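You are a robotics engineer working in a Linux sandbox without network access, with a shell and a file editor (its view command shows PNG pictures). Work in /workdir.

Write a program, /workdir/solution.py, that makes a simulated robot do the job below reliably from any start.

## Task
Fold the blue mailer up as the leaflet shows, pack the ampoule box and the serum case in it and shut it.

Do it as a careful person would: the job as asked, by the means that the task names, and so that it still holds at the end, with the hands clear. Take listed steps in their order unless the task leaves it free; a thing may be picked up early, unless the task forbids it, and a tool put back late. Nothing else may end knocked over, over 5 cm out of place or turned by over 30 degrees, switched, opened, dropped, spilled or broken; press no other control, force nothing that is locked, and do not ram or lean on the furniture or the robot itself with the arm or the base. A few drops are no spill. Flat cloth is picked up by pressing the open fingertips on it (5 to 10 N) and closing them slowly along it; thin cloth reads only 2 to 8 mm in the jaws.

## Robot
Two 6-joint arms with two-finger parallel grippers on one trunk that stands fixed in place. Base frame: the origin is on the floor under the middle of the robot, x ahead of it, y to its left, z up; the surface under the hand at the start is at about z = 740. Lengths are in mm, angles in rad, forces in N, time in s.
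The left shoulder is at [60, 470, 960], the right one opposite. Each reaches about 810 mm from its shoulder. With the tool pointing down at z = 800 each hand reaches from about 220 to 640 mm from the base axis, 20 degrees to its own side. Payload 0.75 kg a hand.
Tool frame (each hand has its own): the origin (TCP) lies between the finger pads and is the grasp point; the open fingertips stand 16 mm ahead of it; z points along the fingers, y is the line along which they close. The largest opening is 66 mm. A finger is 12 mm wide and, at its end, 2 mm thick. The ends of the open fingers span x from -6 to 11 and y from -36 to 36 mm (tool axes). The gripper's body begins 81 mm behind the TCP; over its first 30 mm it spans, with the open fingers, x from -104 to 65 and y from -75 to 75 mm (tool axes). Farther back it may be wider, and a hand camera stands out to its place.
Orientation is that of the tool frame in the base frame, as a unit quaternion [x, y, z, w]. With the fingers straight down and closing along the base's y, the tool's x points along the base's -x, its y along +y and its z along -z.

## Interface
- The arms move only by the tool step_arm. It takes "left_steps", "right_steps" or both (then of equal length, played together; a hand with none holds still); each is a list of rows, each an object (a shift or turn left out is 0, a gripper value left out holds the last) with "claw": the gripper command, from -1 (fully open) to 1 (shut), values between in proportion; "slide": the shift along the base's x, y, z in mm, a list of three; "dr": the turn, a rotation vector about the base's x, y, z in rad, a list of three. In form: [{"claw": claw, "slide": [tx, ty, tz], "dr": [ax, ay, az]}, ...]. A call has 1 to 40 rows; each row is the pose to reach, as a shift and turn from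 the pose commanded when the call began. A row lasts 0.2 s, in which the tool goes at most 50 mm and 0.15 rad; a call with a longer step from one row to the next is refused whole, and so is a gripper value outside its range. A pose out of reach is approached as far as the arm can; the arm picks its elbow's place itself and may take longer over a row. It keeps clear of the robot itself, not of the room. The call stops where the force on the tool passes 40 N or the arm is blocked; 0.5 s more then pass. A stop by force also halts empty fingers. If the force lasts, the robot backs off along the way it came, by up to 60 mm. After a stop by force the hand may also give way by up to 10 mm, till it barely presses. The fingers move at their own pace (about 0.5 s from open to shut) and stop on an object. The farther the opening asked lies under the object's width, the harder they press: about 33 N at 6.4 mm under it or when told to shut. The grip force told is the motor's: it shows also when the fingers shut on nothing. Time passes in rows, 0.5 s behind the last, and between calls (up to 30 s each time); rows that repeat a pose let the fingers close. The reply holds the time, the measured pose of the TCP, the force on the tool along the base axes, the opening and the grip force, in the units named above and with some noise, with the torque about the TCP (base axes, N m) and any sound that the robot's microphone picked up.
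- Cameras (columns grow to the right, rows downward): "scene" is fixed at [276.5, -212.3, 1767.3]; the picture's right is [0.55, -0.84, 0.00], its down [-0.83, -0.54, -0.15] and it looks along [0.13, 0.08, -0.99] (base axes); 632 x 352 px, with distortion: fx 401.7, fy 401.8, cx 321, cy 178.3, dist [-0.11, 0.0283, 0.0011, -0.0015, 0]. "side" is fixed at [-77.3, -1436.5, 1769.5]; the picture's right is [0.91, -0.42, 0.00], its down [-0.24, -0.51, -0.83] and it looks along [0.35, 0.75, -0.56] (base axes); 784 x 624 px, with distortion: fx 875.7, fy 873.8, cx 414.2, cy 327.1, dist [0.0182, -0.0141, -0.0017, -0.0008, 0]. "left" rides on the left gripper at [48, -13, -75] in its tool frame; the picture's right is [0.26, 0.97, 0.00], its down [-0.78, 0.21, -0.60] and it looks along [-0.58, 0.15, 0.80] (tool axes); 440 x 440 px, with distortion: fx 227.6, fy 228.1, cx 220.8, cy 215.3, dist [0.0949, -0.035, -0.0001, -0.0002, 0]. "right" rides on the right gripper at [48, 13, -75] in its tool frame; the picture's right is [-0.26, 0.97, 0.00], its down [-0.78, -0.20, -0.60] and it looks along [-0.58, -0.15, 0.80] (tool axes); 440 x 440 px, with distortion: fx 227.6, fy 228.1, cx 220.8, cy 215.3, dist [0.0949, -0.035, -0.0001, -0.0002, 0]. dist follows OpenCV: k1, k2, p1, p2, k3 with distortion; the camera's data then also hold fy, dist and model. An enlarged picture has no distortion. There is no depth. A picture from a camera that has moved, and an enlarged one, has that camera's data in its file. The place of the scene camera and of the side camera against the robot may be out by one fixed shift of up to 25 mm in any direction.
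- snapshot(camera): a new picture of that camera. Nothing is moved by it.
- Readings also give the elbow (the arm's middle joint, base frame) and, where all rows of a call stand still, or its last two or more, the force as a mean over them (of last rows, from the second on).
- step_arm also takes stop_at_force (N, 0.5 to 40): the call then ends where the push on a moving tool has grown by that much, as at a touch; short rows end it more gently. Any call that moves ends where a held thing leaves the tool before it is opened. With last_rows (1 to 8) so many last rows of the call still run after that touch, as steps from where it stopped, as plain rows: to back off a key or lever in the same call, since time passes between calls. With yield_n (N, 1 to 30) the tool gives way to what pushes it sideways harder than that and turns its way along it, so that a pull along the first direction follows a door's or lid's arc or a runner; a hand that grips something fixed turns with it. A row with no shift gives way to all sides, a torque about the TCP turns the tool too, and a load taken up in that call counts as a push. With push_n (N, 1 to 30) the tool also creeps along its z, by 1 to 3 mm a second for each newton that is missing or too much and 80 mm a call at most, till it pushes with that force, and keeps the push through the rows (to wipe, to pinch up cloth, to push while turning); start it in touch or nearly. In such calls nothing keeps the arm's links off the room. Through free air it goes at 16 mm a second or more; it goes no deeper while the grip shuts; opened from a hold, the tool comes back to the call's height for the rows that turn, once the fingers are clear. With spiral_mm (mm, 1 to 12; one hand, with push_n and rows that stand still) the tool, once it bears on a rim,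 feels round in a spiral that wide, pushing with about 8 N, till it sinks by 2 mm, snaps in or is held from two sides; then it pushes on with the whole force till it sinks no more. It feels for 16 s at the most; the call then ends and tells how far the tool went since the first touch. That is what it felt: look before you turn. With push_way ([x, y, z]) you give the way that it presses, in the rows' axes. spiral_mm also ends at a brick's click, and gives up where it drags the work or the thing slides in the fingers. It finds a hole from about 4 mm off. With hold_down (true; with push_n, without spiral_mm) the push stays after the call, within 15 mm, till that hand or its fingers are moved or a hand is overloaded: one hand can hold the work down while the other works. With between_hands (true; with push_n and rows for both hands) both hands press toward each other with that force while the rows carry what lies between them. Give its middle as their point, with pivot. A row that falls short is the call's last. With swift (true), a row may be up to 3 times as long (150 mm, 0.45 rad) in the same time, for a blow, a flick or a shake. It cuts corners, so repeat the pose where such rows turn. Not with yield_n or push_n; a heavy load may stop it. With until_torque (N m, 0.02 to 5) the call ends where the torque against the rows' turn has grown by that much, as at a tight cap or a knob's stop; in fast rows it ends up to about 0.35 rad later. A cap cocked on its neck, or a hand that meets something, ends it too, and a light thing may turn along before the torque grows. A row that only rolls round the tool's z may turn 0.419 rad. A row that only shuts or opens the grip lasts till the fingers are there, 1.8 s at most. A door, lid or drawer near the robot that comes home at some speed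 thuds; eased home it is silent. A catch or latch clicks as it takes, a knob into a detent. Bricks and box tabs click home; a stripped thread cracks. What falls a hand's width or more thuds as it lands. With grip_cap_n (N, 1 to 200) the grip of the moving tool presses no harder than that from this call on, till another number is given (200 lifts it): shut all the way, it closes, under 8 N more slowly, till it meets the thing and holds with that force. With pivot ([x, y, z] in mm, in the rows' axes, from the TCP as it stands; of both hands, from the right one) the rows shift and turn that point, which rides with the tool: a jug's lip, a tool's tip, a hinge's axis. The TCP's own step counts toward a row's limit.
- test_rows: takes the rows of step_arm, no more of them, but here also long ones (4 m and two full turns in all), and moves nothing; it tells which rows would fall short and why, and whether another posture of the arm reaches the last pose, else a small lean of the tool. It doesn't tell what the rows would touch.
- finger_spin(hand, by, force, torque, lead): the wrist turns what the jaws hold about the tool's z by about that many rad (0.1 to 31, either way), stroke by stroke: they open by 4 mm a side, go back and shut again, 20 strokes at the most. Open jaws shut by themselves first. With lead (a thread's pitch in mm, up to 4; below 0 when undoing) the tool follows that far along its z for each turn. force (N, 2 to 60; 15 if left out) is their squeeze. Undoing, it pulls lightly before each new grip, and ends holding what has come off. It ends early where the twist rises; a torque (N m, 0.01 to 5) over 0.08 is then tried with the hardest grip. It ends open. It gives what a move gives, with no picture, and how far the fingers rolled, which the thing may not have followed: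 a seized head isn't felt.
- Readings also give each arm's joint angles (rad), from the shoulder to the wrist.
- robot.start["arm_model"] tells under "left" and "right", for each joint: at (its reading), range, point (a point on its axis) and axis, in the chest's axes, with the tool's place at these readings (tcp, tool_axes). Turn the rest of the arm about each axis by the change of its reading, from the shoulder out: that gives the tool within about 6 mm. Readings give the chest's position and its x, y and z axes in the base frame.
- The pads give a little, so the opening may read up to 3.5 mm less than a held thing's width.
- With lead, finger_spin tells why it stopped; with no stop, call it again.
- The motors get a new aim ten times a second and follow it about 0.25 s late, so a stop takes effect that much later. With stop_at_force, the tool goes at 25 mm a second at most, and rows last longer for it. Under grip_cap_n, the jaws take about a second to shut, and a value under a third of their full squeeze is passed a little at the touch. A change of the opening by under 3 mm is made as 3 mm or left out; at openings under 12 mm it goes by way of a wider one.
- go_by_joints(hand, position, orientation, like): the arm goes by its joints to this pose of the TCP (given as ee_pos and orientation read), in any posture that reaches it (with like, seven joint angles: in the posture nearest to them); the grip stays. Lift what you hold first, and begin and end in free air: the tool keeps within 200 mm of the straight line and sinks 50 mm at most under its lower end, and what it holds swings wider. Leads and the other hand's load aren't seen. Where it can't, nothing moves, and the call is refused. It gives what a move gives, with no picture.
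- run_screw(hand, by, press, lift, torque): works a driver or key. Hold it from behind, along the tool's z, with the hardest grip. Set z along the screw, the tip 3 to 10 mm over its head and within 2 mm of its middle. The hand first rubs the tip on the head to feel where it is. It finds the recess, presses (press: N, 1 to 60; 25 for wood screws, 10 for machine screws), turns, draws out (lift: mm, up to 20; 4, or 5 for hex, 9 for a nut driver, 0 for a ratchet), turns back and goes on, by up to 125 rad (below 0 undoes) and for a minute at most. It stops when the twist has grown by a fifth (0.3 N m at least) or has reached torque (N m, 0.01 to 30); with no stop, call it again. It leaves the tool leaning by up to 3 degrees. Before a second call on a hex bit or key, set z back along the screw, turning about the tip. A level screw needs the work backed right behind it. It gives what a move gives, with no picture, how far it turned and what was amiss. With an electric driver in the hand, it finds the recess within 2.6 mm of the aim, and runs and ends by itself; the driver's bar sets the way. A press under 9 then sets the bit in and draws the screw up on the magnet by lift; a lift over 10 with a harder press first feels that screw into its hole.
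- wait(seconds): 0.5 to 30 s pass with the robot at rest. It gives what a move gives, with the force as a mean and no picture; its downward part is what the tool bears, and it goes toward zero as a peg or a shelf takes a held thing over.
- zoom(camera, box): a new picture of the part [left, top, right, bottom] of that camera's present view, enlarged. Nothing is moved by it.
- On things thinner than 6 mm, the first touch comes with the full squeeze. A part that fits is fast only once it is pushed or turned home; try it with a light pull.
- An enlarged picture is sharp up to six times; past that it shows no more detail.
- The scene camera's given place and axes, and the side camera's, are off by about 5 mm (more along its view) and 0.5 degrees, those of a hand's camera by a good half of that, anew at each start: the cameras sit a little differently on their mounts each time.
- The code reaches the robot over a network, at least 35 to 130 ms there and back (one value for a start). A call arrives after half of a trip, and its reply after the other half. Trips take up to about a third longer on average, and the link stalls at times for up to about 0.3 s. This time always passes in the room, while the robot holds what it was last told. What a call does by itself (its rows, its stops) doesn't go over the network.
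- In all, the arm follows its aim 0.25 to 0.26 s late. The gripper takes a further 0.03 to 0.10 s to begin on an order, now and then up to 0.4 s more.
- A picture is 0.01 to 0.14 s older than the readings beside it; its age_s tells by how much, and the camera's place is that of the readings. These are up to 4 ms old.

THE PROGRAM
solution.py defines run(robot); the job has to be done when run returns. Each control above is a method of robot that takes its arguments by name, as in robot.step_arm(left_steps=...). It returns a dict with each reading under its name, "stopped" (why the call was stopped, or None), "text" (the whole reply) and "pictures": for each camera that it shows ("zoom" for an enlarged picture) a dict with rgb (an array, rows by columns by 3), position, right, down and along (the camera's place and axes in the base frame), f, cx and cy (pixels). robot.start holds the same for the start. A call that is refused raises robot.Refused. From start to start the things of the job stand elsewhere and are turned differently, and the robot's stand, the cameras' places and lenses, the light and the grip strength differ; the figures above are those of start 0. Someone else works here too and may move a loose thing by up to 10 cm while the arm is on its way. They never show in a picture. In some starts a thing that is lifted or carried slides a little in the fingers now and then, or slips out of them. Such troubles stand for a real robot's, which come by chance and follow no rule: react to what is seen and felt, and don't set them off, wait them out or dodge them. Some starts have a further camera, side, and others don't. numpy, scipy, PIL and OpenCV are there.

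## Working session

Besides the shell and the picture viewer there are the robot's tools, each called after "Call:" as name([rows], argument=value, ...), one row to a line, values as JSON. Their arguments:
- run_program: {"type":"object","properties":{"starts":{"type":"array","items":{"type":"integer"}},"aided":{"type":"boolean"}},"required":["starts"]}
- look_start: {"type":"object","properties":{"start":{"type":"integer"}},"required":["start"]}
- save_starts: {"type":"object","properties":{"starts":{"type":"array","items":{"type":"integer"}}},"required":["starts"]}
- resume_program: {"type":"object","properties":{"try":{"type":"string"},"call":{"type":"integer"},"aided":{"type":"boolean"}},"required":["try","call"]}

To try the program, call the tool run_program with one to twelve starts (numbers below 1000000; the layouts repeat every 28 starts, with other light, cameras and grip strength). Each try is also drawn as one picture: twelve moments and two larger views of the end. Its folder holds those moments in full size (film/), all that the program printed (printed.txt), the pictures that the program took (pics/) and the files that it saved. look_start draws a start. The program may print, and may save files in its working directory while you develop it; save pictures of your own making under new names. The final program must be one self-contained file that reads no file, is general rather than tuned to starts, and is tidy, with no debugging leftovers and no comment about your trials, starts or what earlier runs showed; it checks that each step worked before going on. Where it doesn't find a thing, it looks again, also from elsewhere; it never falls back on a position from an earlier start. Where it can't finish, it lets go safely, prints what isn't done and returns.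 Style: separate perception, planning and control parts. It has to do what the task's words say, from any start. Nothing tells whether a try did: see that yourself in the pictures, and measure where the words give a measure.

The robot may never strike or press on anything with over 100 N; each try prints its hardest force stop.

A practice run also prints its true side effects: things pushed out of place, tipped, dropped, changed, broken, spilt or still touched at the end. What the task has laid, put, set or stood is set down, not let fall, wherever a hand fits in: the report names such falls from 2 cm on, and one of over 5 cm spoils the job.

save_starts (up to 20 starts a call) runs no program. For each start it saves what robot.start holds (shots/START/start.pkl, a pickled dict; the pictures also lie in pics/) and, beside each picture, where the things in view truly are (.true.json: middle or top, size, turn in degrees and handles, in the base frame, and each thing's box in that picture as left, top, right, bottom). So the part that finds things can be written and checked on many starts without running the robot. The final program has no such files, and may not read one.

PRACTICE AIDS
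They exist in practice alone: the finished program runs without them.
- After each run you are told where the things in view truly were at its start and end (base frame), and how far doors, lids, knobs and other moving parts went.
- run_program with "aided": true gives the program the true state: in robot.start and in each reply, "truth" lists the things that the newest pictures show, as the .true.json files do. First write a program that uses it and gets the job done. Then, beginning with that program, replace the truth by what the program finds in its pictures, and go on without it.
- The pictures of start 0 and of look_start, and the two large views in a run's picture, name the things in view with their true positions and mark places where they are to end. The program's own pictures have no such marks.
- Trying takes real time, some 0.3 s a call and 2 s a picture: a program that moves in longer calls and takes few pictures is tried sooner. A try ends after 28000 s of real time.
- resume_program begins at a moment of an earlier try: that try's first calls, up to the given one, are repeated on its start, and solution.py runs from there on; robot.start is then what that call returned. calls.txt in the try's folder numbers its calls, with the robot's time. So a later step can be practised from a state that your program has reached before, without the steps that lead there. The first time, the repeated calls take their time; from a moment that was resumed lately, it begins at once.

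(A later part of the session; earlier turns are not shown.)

```bash
cd /workdir/dev; cat dbg.py lib1.py
```

```text
import pickle, base64, sys, traceback
np.set_printoptions(precision=1, suppress=True, linewidth=200)
TRUTH = {}
FILM = []
CALLS = []
MARKS = {}
class Spy:
    def __init__(self, robot):
        self._r = robot; self.start = robot.start; self.Refused = robot.Refused
        self.n = RESUME['n'] if RESUME else 0
    def __getattr__(self, name):
        def call(**k):
            self.n += 1
            r = getattr(self._r, name)(**k)
            for t in r.get('truth', []): TRUTH[t['name'].replace('blue mailer ', '')] = t
            return r
        return call
def make_rig(robot):
    rig = Rig(robot)
    rig.fixed = {k: Camera(robot.start['pictures'][k] if k in robot.start['pictures'] else robot.snapshot(camera=k)['pictures'][k]) for k in ('scene', 'side')}
    for t in robot.start.get('truth', []): TRUTH[t['name'].replace('blue mailer ', '')] = t
    if RESUME:
        d = pickle.loads(RESUME['rig']); rig.sight.offset, rig.sight.mount = d.pop('offset'), d.pop('mount'); rig.sight.mailer = Mailer(*d.pop('mailer'))
        rig.__dict__.update(d)
    return rig
def mark(rig, tag, **extra):
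    rig.now = rig.robot.wait(seconds=0.5)
    MARKS[tag] = dict(n=rig.robot.n, rig=pickle.dumps(dict({k: v for k, v in rig.__dict__.items() if k not in ('robot', 'now', 'sight', 'fixed')}, offset=rig.sight.offset, mount=rig.sight.mount, mailer=(rig.sight.mailer.T, rig.sight.mailer.angles))), extra=extra)
    dump('marks', MARKS); print('MARK', tag, rig.robot.n)
def true_frame(rig):
    t = TRUTH['blue mailer']
    return frame(rot(UP, rad(t['yaw'])), [t['centre'][0], t['centre'][1], 740.0])
def short(n):
    return ''.join(w[0] for w in n.split()).upper()
def state(rig, tag='', snap=True):
    th = {}
    for cam in (('scene', 'side', 'right', 'left') if snap else ()):
        th.update({t['name'].replace('blue mailer ', ''): t for t in rig.robot.snapshot(camera=cam).get('truth', [])})
    if not snap: th = {t['name'].replace('blue mailer ', ''): t for t in rig.now.get('truth', [])}
    s = ' '.join('%s=%d' % (short(n), round(t['now'])) for n, t in sorted(th.items()) if 'now' in t and abs(t['now']) >= 1)
    m = th.get('blue mailer')
    rig.th = {**getattr(rig, 'th', {}), **{n: t['now'] for n, t in th.items() if 'now' in t}}
    print('[%s] t=%.0f' % (tag, rig.now['time']), (m['centre'], m['yaw'], m['tilt']) if m else '', s)
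def arm(rig, h, tag=''):
    T = rig.pose(h)
    print('  %s %s p' % (tag, h), T[:3, 3], 'err', T[:3, 3] - rig.target(h)[:3, 3], 'rot', np.degrees(rotvec(T[:3, :3] @ rig.target(h)[:3, :3].T)), 'F', rig.force(h), 'op', rig.now[h + '_opening'], rig.now['stopped'] or '', extra(rig.now))
def extra(r):
    keep = [l for l in r['text'].split('\n') if not any(l.startswith(k) for k in ('time', 'left_', 'right_', 'chest', 'left joints', 'right joints'))]
    return ' | '.join(keep)
def dump(name, obj):
    pickle.dump(obj, open(name + '.pkl', 'wb'))
def camdict(c):
    return dict(rgb=c.rgb, T=c.T, K=c.K, dist=c.dist)
def run(robot):
    f = open('log.txt', 'w'); old = sys.stdout; sys.stdout = f
    try:
        main(Spy(robot))
    except Exception:
        traceback.print_exc(file=f); print('EXC', traceback.format_exc()[-300:], file=old)
    finally:
        sys.stdout = old; f.close()
def at_tip(tip, R, opening=0.0, finger=0):
    return frame(R, np.asarray(tip, float) - R @ [2.5, finger * (opening / 2 + 1), 16])
def tip_of(T, opening=0.0, finger=0):
    return apply(T, [2.5, finger * (opening / 2 + 1), 16])
def lean(d, a):
    return -UP * math.cos(rad(a)) + unit(d) * math.sin(rad(a))
def film(rgb, tag):
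    im = cv2.resize(np.ascontiguousarray(rgb[:, :, ::-1]), (int(320 * rgb.shape[1] / rgb.shape[0]), 320), interpolation=cv2.INTER_AREA)
    x = max(0, (im.shape[1] - 400) // 2); im = np.ascontiguousarray(im[:, x:x + 400]); im = np.pad(im, ((0, 0), (0, 400 - im.shape[1]), (0, 0)))
    cv2.putText(im, tag, (5, 20), 0, 0.6, (0, 255, 255), 2); FILM.append(im)
    ims = FILM + [0 * im] * (-len(FILM) % 4)
    cv2.imwrite('sheet.png', np.vstack([np.hstack(ims[i:i + 4]) for i in range(0, len(ims), 4)]))
def look(rig, p, w=200, tag='', cam='side'):
    if cam in HANDS:
        z = rig.view(cam).cam
    else:
        c = rig.fixed[cam]
        z = rig.zoom(cam, [p + c.T[:3, 0] * w * a * 0.8 * c.rgb.shape[1] / c.rgb.shape[0] + c.T[:3, 1] * w * b * 0.8 for a in (-1, 1) for b in (-1, 1)])
    film(z.rgb, tag)
    return z

def rep(rig, h, tag='', y=0):
    M = rig.sight.mailer.T
    print(' ', tag, h[0], 'tip', apply(inv(M) @ rig.pose(h), [2.5, y, 16]), 'aim', apply(inv(M) @ rig.target(h), [2.5, y, 16]), 'F', M[:3,:3].T @ rig.force(h), 'q %.2f %.2f %.2f' % tuple(rig.joints(h)[3:]), 'op', rig.now[h + '_opening'], rig.now['stopped'] or '', extra(rig.now))
def setup(rig):
    S = rig.sight
    state(rig); S.mailer = Mailer(true_frame(rig))
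    park = {h: posture(h, frame(DOWN_R, [330, SIDE[h] * 430, 1020]), np.array([0, 0, 1.5, 0, 1.3, 0])) for h in HANDS}
    for h in HANDS: rig.jump(h, park[h])
    views = [rig.view('scene', apply(S.mailer.T, [[x, y, 0] for x in (-240, 240) for y in (-130, 300)]))]
    E = []
    for h in HANDS:
        for q in survey_postures(h, S.mailer, park[h]):
            rig.play({h: rig.joint_rows(h, joint_line(rig.joints(h), q))}); E.append((rig.read_joints(h) - rig.aim[h]) * 1000); rig.learn(h, 0.3)
            views.append(rig.view(h))
        rig.play({h: rig.joint_rows(h, joint_line(rig.joints(h), park[h]))})
    print('joint err', np.mean(E, 0), np.std(E, 0))
    c = S.calibrate(views, [36, 28, 20, 14, 10, 6, 4, 3, 3])
    print((c[:, 1] / c[:, 0]).min(), S.mailer.T[:2, 3], {h: S.offset[h] * 1000 for h in HANDS}, {n: v[:3] for n, v in S.mount.items()})
def tool(rig, tip, d, y, side=0):
    R = axes(d, y)
    return rig.sight.mailer.T @ frame(R, np.asarray(tip, float) - R @ [2.5, side, 16])
def dirn(az, tilt):
    """fingers pointing to azimuth az (mailer frame), tilted from straight down"""
    return np.array([math.cos(rad(az)) * math.sin(rad(tilt)), math.sin(rad(az)) * math.sin(rad(tilt)), -math.cos(rad(tilt))])
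def goto(rig, h, T, claw=None):
    q = posture(h, T, rig.joints(h) * [1, 1, 1, 0.5, 1, 0.5])
    if q is None: raise Unreachable(h)
    A = rig.target(h)
    for up in (0, 40, 80, 120):
        a, b = posture(h, shifted(A, UP * up), rig.joints(h)), posture(h, shifted(T, UP * up), q)
        if a is None or b is None: break
        path = np.vstack([joint_line(rig.joints(h), a), joint_line(a, b), joint_line(b, q)])
        low = [apply(ARMS[h].forward(p), hull(66))[:, 2].min() for p in path]
        if min(low) > min(low[0], low[-1], 820) - 3: break
    rig.play({h: rig.joint_rows(h, path, claw)}); rig.learn(h, 0.5)
NEAR = np.array([0, 0, 1.5, 0, 1.0, 0])
def hold(rig, h, X, Y, az=None, tilts=(5, 12, 20, 28, 36), F=14, roll=0, also=()):
    az = (30 if h == 'left' else 150) if az is None else az
    C = [tool(rig, [X, Y, 3 + 6 * math.sin(rad(t))], dirn(az, t), rot(dirn(az, t), rad(roll)) @ [math.cos(rad(az + 90)), math.sin(rad(az + 90)), 0]) for t in tilts]
    T = max(C, key=lambda T: min(1, ease(h, [T] + [D @ T for D in also], NEAR)))
    goto(rig, h, shifted(T, -T[:3, 2] * 90), claw=1)
    rig.move(h, shifted(T, 12 * UP), 20); rig.learn(h)
    rig.play({h: rig.rows(h, [shifted(T, 6 * UP), T, T, T, T], push=np.outer([0, 0, 0.3, 0.7, 1], -UP * F))}); rep(rig, h, 'hold')
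    return T
def release(rig, h, back=90):
    T = rig.pose(h)
    rig.move(h, [shifted(T, 10 * UP), shifted(T, 10 * UP - back * T[:3, 2])], 20)
def see(rig, tag, p=(60, 40, 30), w=170, cam='side'):
    look(rig, apply(rig.sight.mailer.T, p), w, tag, cam); state(rig, tag)
def around(m):
    F = m.frames(); P = np.vstack([apply(F[n], np.column_stack([p.rings[0], np.zeros(len(p.rings[0]))])) for n, p in PANELS.items()])
    return np.vstack([P + d for d in ([20, 20, 0], [-20, -20, 0], [20, -20, 0], [-20, 20, 0])])
def track(rig, slack=5, loose={}, cams=('scene',), truth=True):
    S = rig.sight
    m = S.mailer.folded({n.replace(' wall top', ' top').replace(' wall', '').replace('lid wing', 'wing').replace(' flap', ''): a for n, a in rig.th.items()}) if truth else S.mailer
    views = [rig.view(c, around(m) if c == 'scene' else None) for c in cams]
    S.mailer, sd, cnt = S.refine(views, m, slack, loose, [20, 12, 6, 4, 3] if slack > 4 else [8, 4, 3])
    print('   track', S.mailer.T[:2, 3], 'yaw %.1f' % deg(math.atan2(S.mailer.T[1, 0], S.mailer.T[0, 0])), sum(cnt.values()), {short(n): (round(S.mailer.angles[n]), round(sd[n], 1)) for n in loose})
def slide(rig, x, y, yaw=-90, X=135, F=12):
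    M0 = rig.sight.mailer.T; M1 = frame(rot(UP, rad(yaw)), [x, y, 740]); T = {}
    for h in HANDS:
        T[h] = hold(rig, h, -SIDE[h] * X, -10, F=F, also=[M1 @ inv(M0)])
    path = line(M0, M1, 10, 0.05)
    rig.play({h: rig.rows(h, [M @ inv(M0) @ T[h] for M in path], push=-UP * F) for h in HANDS})
    rig.sight.mailer = Mailer(M1, rig.sight.mailer.angles)
    for h in HANDS: rep(rig, h, 'slid')
    for h in HANDS: release(rig, h)
def park(rig, h):
    goto(rig, h, frame(DOWN_R, [330, SIDE[h] * 380, 940]))

class Crease:
    """Geometry of a fold in the mailer's frame."""
    def __init__(self, rig, hinge, out, flip=1):
        self.rig, self.hinge, self.out, self.flip = rig, np.array(hinge, float), np.array(out, float), flip
        self.MR = rig.sight.mailer.T[:3, :3]
    def radial(self, a):
        return self.out * math.cos(rad(a)) + UP * math.sin(rad(a))
    def at(self, a, r, n=0):
        return self.hinge + self.radial(a) * r + self.radial(a - 90) * n
    def pose(self, tip, tilt, op=66):
        d = -self.out * math.sin(rad(tilt)) - UP * math.cos(rad(tilt))
        return tool(self.rig, tip, d, -self.out * self.flip, -op / 2 * self.flip)
def claw(op): return 1 - op / 33
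def lift(rig, h, c, r, top=30, tilt=5, F=7, grip=0, come=True, away=True):
    P = lambda a, r, dz=0: c.pose(c.at(a, r) + UP * dz, tilt)
    if come:
        goto(rig, h, P(0, r + 15, 80), claw=-1)
    rig.move(h, P(0, r + 6, 10), 15); rig.learn(h)
    rig.play({h: rig.rows(h, [P(0, r + 3, 4), P(0, r + 2, 0), P(0, r + 2, -1.5), P(0, r + 2, -1.5)], push=np.outer([0, 0, .5, 1], -UP * 4))}); rep(rig, h, 'down', -33 * c.flip)
    a0 = deg(grip / r); r0 = r * math.cos(rad(a0))
    rig.play({h: rig.rows(h, [P(0, r0 + 1, -1.5), P(0, r0, -1.5), P(0, r0, -1.5), P(0, r0, -1.5)], push=np.outer([0.3, 0.7, 1, 1], -c.MR @ c.out * F) - np.outer([.7, .4, .3, .2], UP * 4))}); rep(rig, h, 'in', -33 * c.flip)
    A = np.arange(a0, top + 1, 4)
    rig.play({h: rig.rows(h, [P(a, r, -grip) for a in A], push=[-c.MR @ c.radial(min(a, 20)) * F * np.interp(a, [35, 60], [1, 0.1]) for a in A])}); rep(rig, h, 'up', -33 * c.flip)
    state(rig, 'lifted')
    if away:
        rig.move(h, P(top, r + 20), 8); state(rig, 'rest')
def tipshot(rig, h, side, tag, w=40):
    c = rig.view(h).cam
    p = c.project(apply(rig.read_pose(h), [2.5, side * rig.now[h + '_opening'] / 2, 16]))[0]
    z = rig.robot.zoom(camera=h, box=[int(p[0] - w * 1.25), int(p[1] - w), int(p[0] + w * 1.25), int(p[1] + w)])
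    film(z['pictures']['zoom']['rgb'], tag)
def pin(rig, h, X, Y, az, tilt, F=16, op=66):
    R = axes(dirn(az, tilt), [math.cos(rad(az + 90)), math.sin(rad(az + 90)), 0])
    T = rig.sight.mailer.T @ frame(R, np.array([X, Y, 3.5]) - R @ [8, 0, 16])
    goto(rig, h, shifted(T, -T[:3, 2] * 40 + UP * 110), claw=claw(op))
    rig.move(h, shifted(T, 12 * UP), 20); rig.learn(h)
    rig.play({h: rig.rows(h, [shifted(T, 6 * UP), T, T, T, T], push=np.outer([0, 0, 0.3, 0.7, 1], -UP * F))}); rep(rig, h, 'pin')
    return T
def caplift(rig, h, c, r, cap=6, top=28, grip=0, come=True, tilt=5, shots=False):
    P = lambda a, r, dz=0: c.pose(c.at(a, r) + UP * dz, tilt)
    def tell(tag):
        rep(rig, h, tag, -c.flip * rig.now[h + '_opening'] / 2); print('    grip', rig.now[h + '_finger_force']); state(rig)
        if shots: tipshot(rig, h, -c.flip, tag)
    if come: goto(rig, h, P(0, r + 15, 80), claw=-1)
    rig.move(h, P(0, r + 6, 10), 15, claw=-1, hold=2); rig.learn(h)
    rig.play({h: rig.rows(h, [P(0, r + 4, 4), P(0, r + 4, 0), P(0, r + 4, -1.5), P(0, r + 4, -1.5)])}); rep(rig, h, 'down', -33 * c.flip)
    rig.play({h: rig.rows(h, [P(0, r + 4, -1.5)] * 3, claw=1)}, grip_cap_n=cap); tell('cap')
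    a0 = deg(grip / r)
    for A in (np.arange(a0 + 2, a0 + 9, 2), np.arange(a0 + 10, top + 1, 3)):
        rig.play({h: rig.rows(h, [P(a, r + 4, -grip) for a in A])}); tell('%d' % A[-1])
    return P
def chain(c, a1, b, rho, n=1.5):
    return c.at(a1, 61.2) + c.radial(a1 + b / 2) * 6.7 + c.radial(a1 + b) * rho + c.radial(a1 + b - 90) * n
def dense(keys, n=3):
    keys = np.array(keys, float); t = np.arange((len(keys) - 1) * n + 1) / n
    return np.column_stack([np.interp(t, np.arange(len(keys)), k) for k in keys.T])
def clear(m, T, op, skip=12):
    """nearest panels to the hand's parts (fingertips left out)"""
    fin = FINGER[FINGER[:, 2] < 16 - skip] + [0, op / 2, 0]
    out = []
    for part, P in (('+', fin), ('-', fin * [1, -1, 1]), ('body', BODY)):
        W = apply(T, P)
        d = {short(n): PANELS[n].distance(apply(inv(F), W)).min() for n, F in m.frames().items()}; d['table'] = W[:, 2].min() - 740
        out += ['%s:%s %.0f' % (part, k, v) for k, v in d.items() if v < (12 if part == 'body' else 5)]
    return ' '.join(out)
def orient(close, tilt, lean=0):
    """closing (+y) direction horizontal 'close'; fingers tilted towards +y by tilt, and towards tool +x by lean"""
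    return axes(-UP, close) @ rot([1, 0, 0], -rad(tilt)) @ rot([0, 1, 0], rad(lean))
def put(rig, R, tip, side):
    return rig.sight.mailer.T @ frame(R, np.asarray(tip, float) - R @ [2.5, side, 16])
def on(name, angles, p):
    return apply(Mailer(np.eye(4)).folded(angles).frames()[name], p)
def pin_auto(rig, h, X, Y, azs, F=15, op=66, tilts=(5, 12, 20, 28, 36, 44), D=None):
    def T(az, tilt):
        R = axes(dirn(az, tilt), [math.cos(rad(az + 90)), math.sin(rad(az + 90)), 0])
        return rig.sight.mailer.T @ frame(R, np.array([X, Y, 3.5]) - R @ [8, 0, 16])
    az, tilt = max(((a, t) for t in tilts for a in azs), key=lambda k: min(1, ease(h, [T(*k)] + ([] if D is None else [D @ T(*k)]), NEAR)))
    print('   pin az', az, 'tilt', tilt)
    return pin(rig, h, X, Y, az, tilt, F, op)
def edge_lift(rig, h, E, n, r, top=35, flip=1, come=True, name=None, lean=0):
    """E: edge point (table level), n: outward, r: distance from the hinge"""
    MR = rig.sight.mailer.T[:3, :3]; n = unit(n); E = np.array(E, float)
    R = orient(n * flip, -9 * flip, lean)
    P = lambda a, out, dz=0: put(rig, R, E + n * ((r + out) * math.cos(rad(a)) - r) + UP * (1.5 + dz + (r + out) * math.sin(rad(a))), 33 * flip)
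    if come: goto(rig, h, P(0, 15, 80), claw=-1)
    for k in range(4):
        for cap, A in ((4, [2, 4]), (5, np.arange(3, top + 1, 4))):
            rig.move(h, P(0, 6, 10), 15, claw=-1, hold=2); rig.learn(h)
            rig.play({h: rig.rows(h, [P(0, 4, 4), P(0, 4, 0), P(0, 4, -1.5), P(0, 4, -1.5)], push=np.outer([0, 0, .5, 1], -UP * 2))})
            rig.play({h: rig.rows(h, [P(0, 3, -1.5)] * 5, claw=claw(44), push=-MR @ n * 1.5 - UP * 3)}, grip_cap_n=cap); o0 = rig.now[h + '_opening']
            rig.play({h: rig.rows(h, [P(a, 2) for a in A], push=-MR @ n * 2.5)}); o1 = rig.now[h + '_opening']; state(rig, 'lift op %.1f -> %.1f' % (o0, o1))
            rig.move(h, P(A[-1], 10), 3, claw=-1, hold=2); state(rig, '   rest'); print('      ', rig.th.get(name))
        if rig.th[name] > 4: break
    rig.move(h, P(A[-1], 15, 30), grip_cap_n=200)
def lid_point(a, p, wing=0, lid=9):
    k = min(1, a / 12)
    return on('right wing', {'back': a, 'lid': lid * k, 'right wing': wing + 6 * k}, p)

def slerp(keys, a):
    """keys: [(a, R)]"""
    for (a0, R0), (a1, R1) in zip(keys, keys[1:]):
        if a <= a1 or a1 == keys[-1][0]:
            return blend(frame(R0), frame(R1), (a - a0) / (a1 - a0))[:3, :3]
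R_W0 = axes(dirn(180, 55), [1, 0, 0]); R_W90 = axes(dirn(180, 45), [0, 1, 0])
WKEYS = [(0, R_W0), (15, rot([1, 0, 0], rad(15)) @ R_W0), (80, R_W90), (140, rot([1, 0, 0], rad(-5)) @ R_W90)]
def wingpose(rig, a):
    return put(rig, slerp(WKEYS, a), on('lid', {'back': a, 'lid': min(8, a)}, [100, 192, -1]) + UP * max(0, 3.5 - a), 33)
def drag(rig, h, T, x, y, F=15):
    M0 = rig.sight.mailer.T; d = np.array([x, y, 740]) - M0[:3, 3]
    rig.play({h: rig.rows(h, line(T, shifted(T, d), 10), push=-UP * F + unit(d) * F * 0.45)})
    rig.play({h: rig.rows(h, [shifted(T, d)] * 2, push=-UP * F)})
    rig.sight.mailer = Mailer(shifted(M0, d), rig.sight.mailer.angles)
def angles(rig):
    return {n.replace(' wall top', ' top').replace(' wall', '').replace('lid wing', 'wing').replace(' flap', ''): a for n, a in rig.th.items()}
```

```bash
cd /workdir/dev; cat job.py e26.py mk.py dry.py
```

```text
MIRROR = np.diag([-1.0, 1.0, 1.0])
XAXIS, YAXIS = np.eye(3)[:2]
def other(h): return HANDS[h == 'left']
class Bench:
    """Poses written for the right side of the mailer; for the left hand they are mirrored."""
    def __init__(self, rig, h):
        self.rig, self.h = rig, h
        self.M = MIRROR if h == 'left' else np.eye(3)
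    def pose(self, R, tip, side=0.0):
        R = self.M @ R @ np.diag([1, self.M[0, 0], 1])
        return self.rig.sight.mailer.T @ frame(R, self.M @ np.asarray(tip, float) - R @ [2.5, side * self.M[0, 0], 16])
    def vec(self, v):
        return self.rig.sight.mailer.T[:3, :3] @ self.M @ np.asarray(v, float)
    def angle(self, name):
        A = self.rig.sight.mailer.angles
        return A[name] if name in A else A[self.h + ' ' + name]
    def run(self, poses, claw=None, push=None, **opts):
        if CHECK:
            for T in poses[::max(1, len(poses) // 4)] + poses[-1:]: pass
        r = self.rig.play({self.h: self.rig.rows(self.h, poses, claw, push)}, **opts)
        if r: print('   STOP', r[:80])
CHECK = False
def observe(rig, tag='', slack=5, shot=None):
    state(rig, tag); rig.sight.mailer = rig.sight.mailer.folded(angles(rig)); track(rig, slack)
    if shot is not None: look(rig, apply(rig.sight.mailer.T, shot[:3]), shot[3], tag)
def press(rig, h, X, Y, azs, tilts, F=15, op=66):
    B = Bench(rig, h)
    def T(az, tilt):
        R = axes(dirn(180 + az, tilt), [math.cos(rad(az + 270)), math.sin(rad(az + 270)), 0])
        return B.pose(R, np.array([X, Y, 3.5]) - R @ [5.5, 0, 0])
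    az, tilt = max(((a, t) for t in tilts for a in azs), key=lambda k: min(1, ease(h, [T(*k)], NEAR)))
    T = T(az, tilt); print('   press', h, X, Y, 'az', az, 'tilt', tilt, clear(rig.sight.mailer, T, op))
    goto(rig, h, shifted(T, -T[:3, 2] * 40 + UP * 110), claw=claw(op))
    rig.move(h, shifted(T, 12 * UP), 20); rig.learn(h)
    B.run([shifted(T, 6 * UP), T, T, T, T], push=np.outer([0, 0, 0.3, 0.7, 1], -UP * F))
    return T
def pry(rig, h, E, n, r, top, flip, names):
    B = Bench(rig, h); n = unit(n); E = np.array(E, float)
    R = orient(n * flip, -9 * flip)
    P = lambda a, out, dz=0: B.pose(R, E + n * ((r + out) * math.cos(rad(a)) - r) + UP * (1.5 + dz + (r + out) * math.sin(rad(a))), 33 * flip)
    goto(rig, h, P(0, 15, 80), claw=-1)
    for k in range(3):
        for cap, A in ((4, [2, 4]), (5, np.linspace(3, top, 9))):
            rig.move(h, P(0, 6, 10), 15, claw=-1, hold=2); rig.learn(h)
            B.run([P(0, 4, 4), P(0, 4, 0), P(0, 4, -1.5), P(0, 4, -1.5)], push=np.outer([0, 0, .5, 1], -UP * 2))
            B.run([P(0, 3, -1.5)] * 5, claw=claw(44), push=-B.vec(n) * 1.5 - UP * 3, grip_cap_n=cap); o0 = rig.now[h + '_opening']
            B.run([P(a, 2) for a in A], push=-B.vec(n) * 2.5); o1 = rig.now[h + '_opening']
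            if cap == 5: state(rig, 'lift op %.1f -> %.1f' % (o0, o1))
            rig.move(h, P(A[-1], 10), 3, claw=-1, hold=2)
        state(rig, '   rest')
        if sum(angles(rig)[k] for k in names) > 7: break
    rig.move(h, P(A[-1], 15, 40), grip_cap_n=200)
def carry(rig, h, A, B):
    """A, B: (x, y, yaw) of the item's middle"""
    def grip(p, near):
        C = [frame(axes(-UP, rot(UP, rad(p[2] + s)) @ XAXIS), [p[0], p[1], 740 + 16 + 3]) for s in (90, -90)]
        return min(C, key=lambda T: abs(posture(h, T, NEAR)[5] - near) if posture(h, T, NEAR) is not None else 9)
    a = grip(A, 0); b = grip(B, posture(h, a, NEAR)[5])
    goto(rig, h, shifted(a, UP * 70), claw=-1); rig.move(h, shifted(a, UP * 25), 15); rig.learn(h); rig.move(h, a, 10)
    rig.move(h, a, claw=claw(46), hold=4); print('   grip', rig.now[h + '_opening'])
    rig.move(h, [shifted(a, UP * 60), shifted(b, UP * 60), shifted(b, UP * 8)], 20); rig.move(h, b, 4); rig.move(h, b, claw=-1, hold=3); rig.move(h, shifted(b, UP * 90))

def s_clear(rig):
    t = TRUTH['ampoule box']; carry(rig, 'left', [*t['centre'][:2], t['yaw']], [555, 245, 45])
    observe(rig); slide(rig, 322, -70); observe(rig, 'slid')
def s_inner(rig):
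    for h in HANDS:
        press(rig, other(h), 55, 0, (0, -15, 15), (20, 28, 12, 36)); observe(rig)
        pry(rig, h, [221.6, 0, 0], XAXIS, 63, 48, 1, [h + ' inner', h + ' top'])
        release(rig, other(h))
def s_wing(rig):
    h = 'right'; B = Bench(rig, h)
    press(rig, 'left', 45, 190, (0, -15, -30), (20, 28, 36, 44)); observe(rig)
    pry(rig, h, [134.8, 192, 0], XAXIS, 53, 31, 1, ['right wing'])
    goto(rig, h, B.pose(R_W0, [160, 192, 60], 33), claw=-1); rig.move(h, B.pose(R_W0, [148, 192, 8], 33), 15); rig.learn(h)
    rig.move(h, [B.pose(R_W0, [140, 192, 2.5], 33), B.pose(R_W0, [100, 192, 2.5], 33)], 5)
    release(rig, 'left')
    press(rig, 'left', 60, -35, (-25, -10, -40), (20, 28, 12), op=50); observe(rig)
    Q = lambda a: wingpose(rig, a)
    rig.move(h, [Q(a) for a in [1, 2, 3, 4, 6, 8, 10, 12, *range(15, 97, 4), *range(90, 24, -6)]]); rig.move(h, shifted(Q(28), B.vec([90, 0, 30]))); observe(rig, 'sweep 1')
    release(rig, 'left'); park(rig, h)
def s_front(rig):
    h = 'right'; B = Bench(rig, h)
    H = press(rig, 'left', 8, 25, (0, -10), (44,), op=30, F=18)
    drag(rig, 'left', H, 380, -60, 18); observe(rig, 'dragged', 8)
    pry(rig, h, [30, -121, 0], -YAXIS, 62, 39, -1, ['front'])
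    c = Crease(rig, [80, -59, 1.5], [0, -1, 0], 1); r = 62
    rig.move(h, [c.pose([80, -130, 30], 9), c.pose([80, -128, 10], 9)], 15); rig.learn(h)
    rig.move(h, c.pose([80, -123, 1], 9), 5)
    A = np.arange(10, 60, 5)
    B.run([c.pose(c.at(a, r) - UP * 9, 9) for a in A], push=[-c.MR @ c.out * np.interp(a, [35, 60], [3, 1]) for a in A])
    P = lambda a: c.pose(c.at(a, 48, 2.5), 9)
    rig.move(h, [P(a) for a in (75, 90, 105)], 8)
    A = np.arange(110, 141, 5)
    B.run([P(a) for a in A], push=[c.MR @ c.radial(a + 90) * 3 for a in A]); state(rig, 'over')
    rig.move(h, [P(a) for a in range(130, 59, -10)] + [c.pose([80, -95, 45], 9), c.pose([80, -95, 120], 9)], 15); observe(rig, 'rest')
    release(rig, 'left')
def s_back(rig):
    h = 'right'; B = Bench(rig, h); Q = lambda a: wingpose(rig, a)
    press(rig, 'left', 182, -10, (0, -15, 15), (32, 38, 26), op=50); observe(rig)
    a0 = int(B.angle('back')) - 12
    goto(rig, h, shifted(Q(a0), B.vec([90, 0, 30])), claw=-1); rig.move(h, Q(a0), 15)
    rig.move(h, [Q(a) for a in range(a0, 143, 4)]); state(rig, 'sweep 2')
    rig.move(h, [Q(a) for a in range(136, 55, -6)]); rig.move(h, shifted(Q(58), B.vec([90, 0, 30]))); observe(rig, 'rest', shot=(0, 30, 60, 220))
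def ear_path(B, wall):
    sy = 1 if wall == 'back' else -1; a = B.angle(wall); out = []
    for e in range(-20, 161, 10):
        tip = on('right %s ear' % wall, {wall: a, 'right %s ear' % wall: e}, [89.8 + 40, sy * (59 + 36), -2])
        if wall == 'back':
            R = axes(dirn(np.interp(e, [0, 60, 150], [195, 180, 145]), 50), YAXIS)
        else:
            R = axes(dirn(180, 10), YAXIS)
        out.append((e, B.pose(R, tip)))
    return out
def s_ears(rig, hands=('right', 'left')):
    for h in hands:
        B = Bench(rig, h)
        if h == 'left':
            release(rig, 'left'); press(rig, 'right', 150, 0, (0, -15, 15), (20, 26, 32), op=40); observe(rig)
        for wall in ('back', 'front'):
            path = ear_path(B, wall); name = '%s %s ear' % (h, wall)
            for e, T in path[::3]: print('     ', name, e, clear(rig.sight.mailer.folded({name: max(e, 0)}), T, 0), '%.1f' % ease(h, [T], NEAR))
            path = [T for _, T in path]
            goto(rig, h, shifted(path[0], -path[0][:3, 2] * 70), claw=1); rig.move(h, path[0], 20); rig.learn(h)
            rig.move(h, path); state(rig, name)
            rig.move(h, path[:8:-1] + [shifted(path[9], -path[9][:3, 2] * 70)]); observe(rig, 'rest', shot=(0, 0, 30, 150))
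    release(rig, 'right')
def main(robot):
    rig = make_rig(robot); state(rig)
    for f in (s_clear, s_inner, s_wing, s_front, s_back, s_ears):
        print('==', f.__name__); f(rig); mark(rig, f.__name__[2:])
        if 'Fake' in globals(): rig.sight.mailer = rig.sight.mailer.folded({s_wing: {'back': 40, 'right wing': 15}, s_front: {'front': 74}, s_back: {'back': 66}}.get(f, {}))
#!/usr/bin/env python3
"""mk.py exp.py [run mark] : assemble solution.py for development"""
import sys,pickle,glob,py_compile
files=open('/workdir/dev/parts.txt').read().split()
src=''.join(open('/workdir/dev/'+f).read() for f in files)
res=None
if len(sys.argv)>2:
    d=glob.glob('/workdir/runs/%03d_*'%int(sys.argv[2]))[0]
    res=pickle.load(open(d+'/marks.pkl','rb'))[sys.argv[3]]
    print('try',d.split('/')[-1],'call',res['n'])
src+='\nimport pickle\nRESUME = pickle.loads(%r)\n'%pickle.dumps(res)
src+=open('/workdir/dev/dbg.py').read()+open('/workdir/dev/lib1.py').read()+open('/workdir/dev/job.py').read()+open('/workdir/dev/'+sys.argv[1]).read()
open('/workdir/solution.py','w').write(src); py_compile.compile('/workdir/solution.py',doraise=True); print('ok')
"""kinematic dry run of solution.py (needs a RESUME blob): reach, singularities, clearances"""
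from scipy.spatial import cKDTree
exec(open('/workdir/solution.py').read())
class Fake:
    start = pickle.load(open('/workdir/shots/0/start.pkl', 'rb')); Refused = KeyError
    def wait(self, **k): return RIG.now
OPEN = {h: 66 for h in HANDS}; LOG = []
def sync(self):
    self.now = dict(self.now, stopped=None, text='')
    for h in HANDS: self.now[h + '_joint angles'] = np.insert(self.aim[h], 2, 0); self.now[h + '_opening'] = OPEN[h]
def play(self, plans, **opts):
    n = max(len(p) for p in plans.values()); low = near = sing = marg = reach = stand = 999; step = 0
    for i in range(n):
        for h, p in plans.items():
            r = p[min(i, len(p) - 1)]; step = max(step, np.abs(r[0] - self.aim[h]).max()); self.aim[h], self.way[h], self.cmd[h] = r[:3]
            if r[3] is not None: OPEN[h] = 33 * (1 - r[3])
            sing = min(sing, abs(self.joints(h)[4])); marg = min(marg, ARMS[h].margin(self.joints(h))); reach = min(reach, 606 - np.linalg.norm(ARMS[h].links(self.joints(h))[1] - ARMS[h].shoulder))
        H = {h: apply(self.target(h), hull(OPEN[h])) for h in HANDS}
        for h in plans:
            low = min(low, apply(self.target(h), BODY)[:, 2].min() - 740); stand = min(stand, np.maximum(H[h][:, 0] - 185, H[h][:, 2] - 835).min())
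        near = min(near, cKDTree(H['left']).query(H['right'])[0].min())
    sync(self)
    bad = ['%s %.2f' % (k, v) for k, v, lim in (('body z', low, 15), ('hands', near, 35), ('q4', sing, 0.25), ('limit', marg, 0.1), ('reach', reach, 12), ('stand', stand, 15), ('-step', -step, -0.2)) if v < lim]
    if bad: print('   !!', list(plans), 'line', [f.lineno for f in traceback.extract_stack()[-4:-1] if f.filename == '<string>'], bad)
def jump(self, h, q): self.aim[h] = q - self.sight.offset[h]; sync(self)
Rig.play, Rig.jump = play, jump; Rig.STIFFNESS = Rig.STIFFNESS * 1e3
_make = make_rig
def make_rig(robot):
    global RIG
    RIG = _make(robot); RIG.th = Th(RIG.th); sync(RIG); return RIG
def nop(*a, **k): pass
class Th(dict):
    def __missing__(self, k): return 5.0
Rig.th = Th()
tipshot = see = state = look = dump = mark = track = nop
TRUTH['ampoule box'] = dict(centre=[359, 198], yaw=43); TRUTH['serum case'] = dict(centre=[412, -496], yaw=93)
def angles(rig): return Th(rig.sight.mailer.angles)
def rep(rig, h, tag='', y=0): print('  ', tag, h[0], 'q', np.round(rig.joints(h), 2).tolist())
main(Fake())
```

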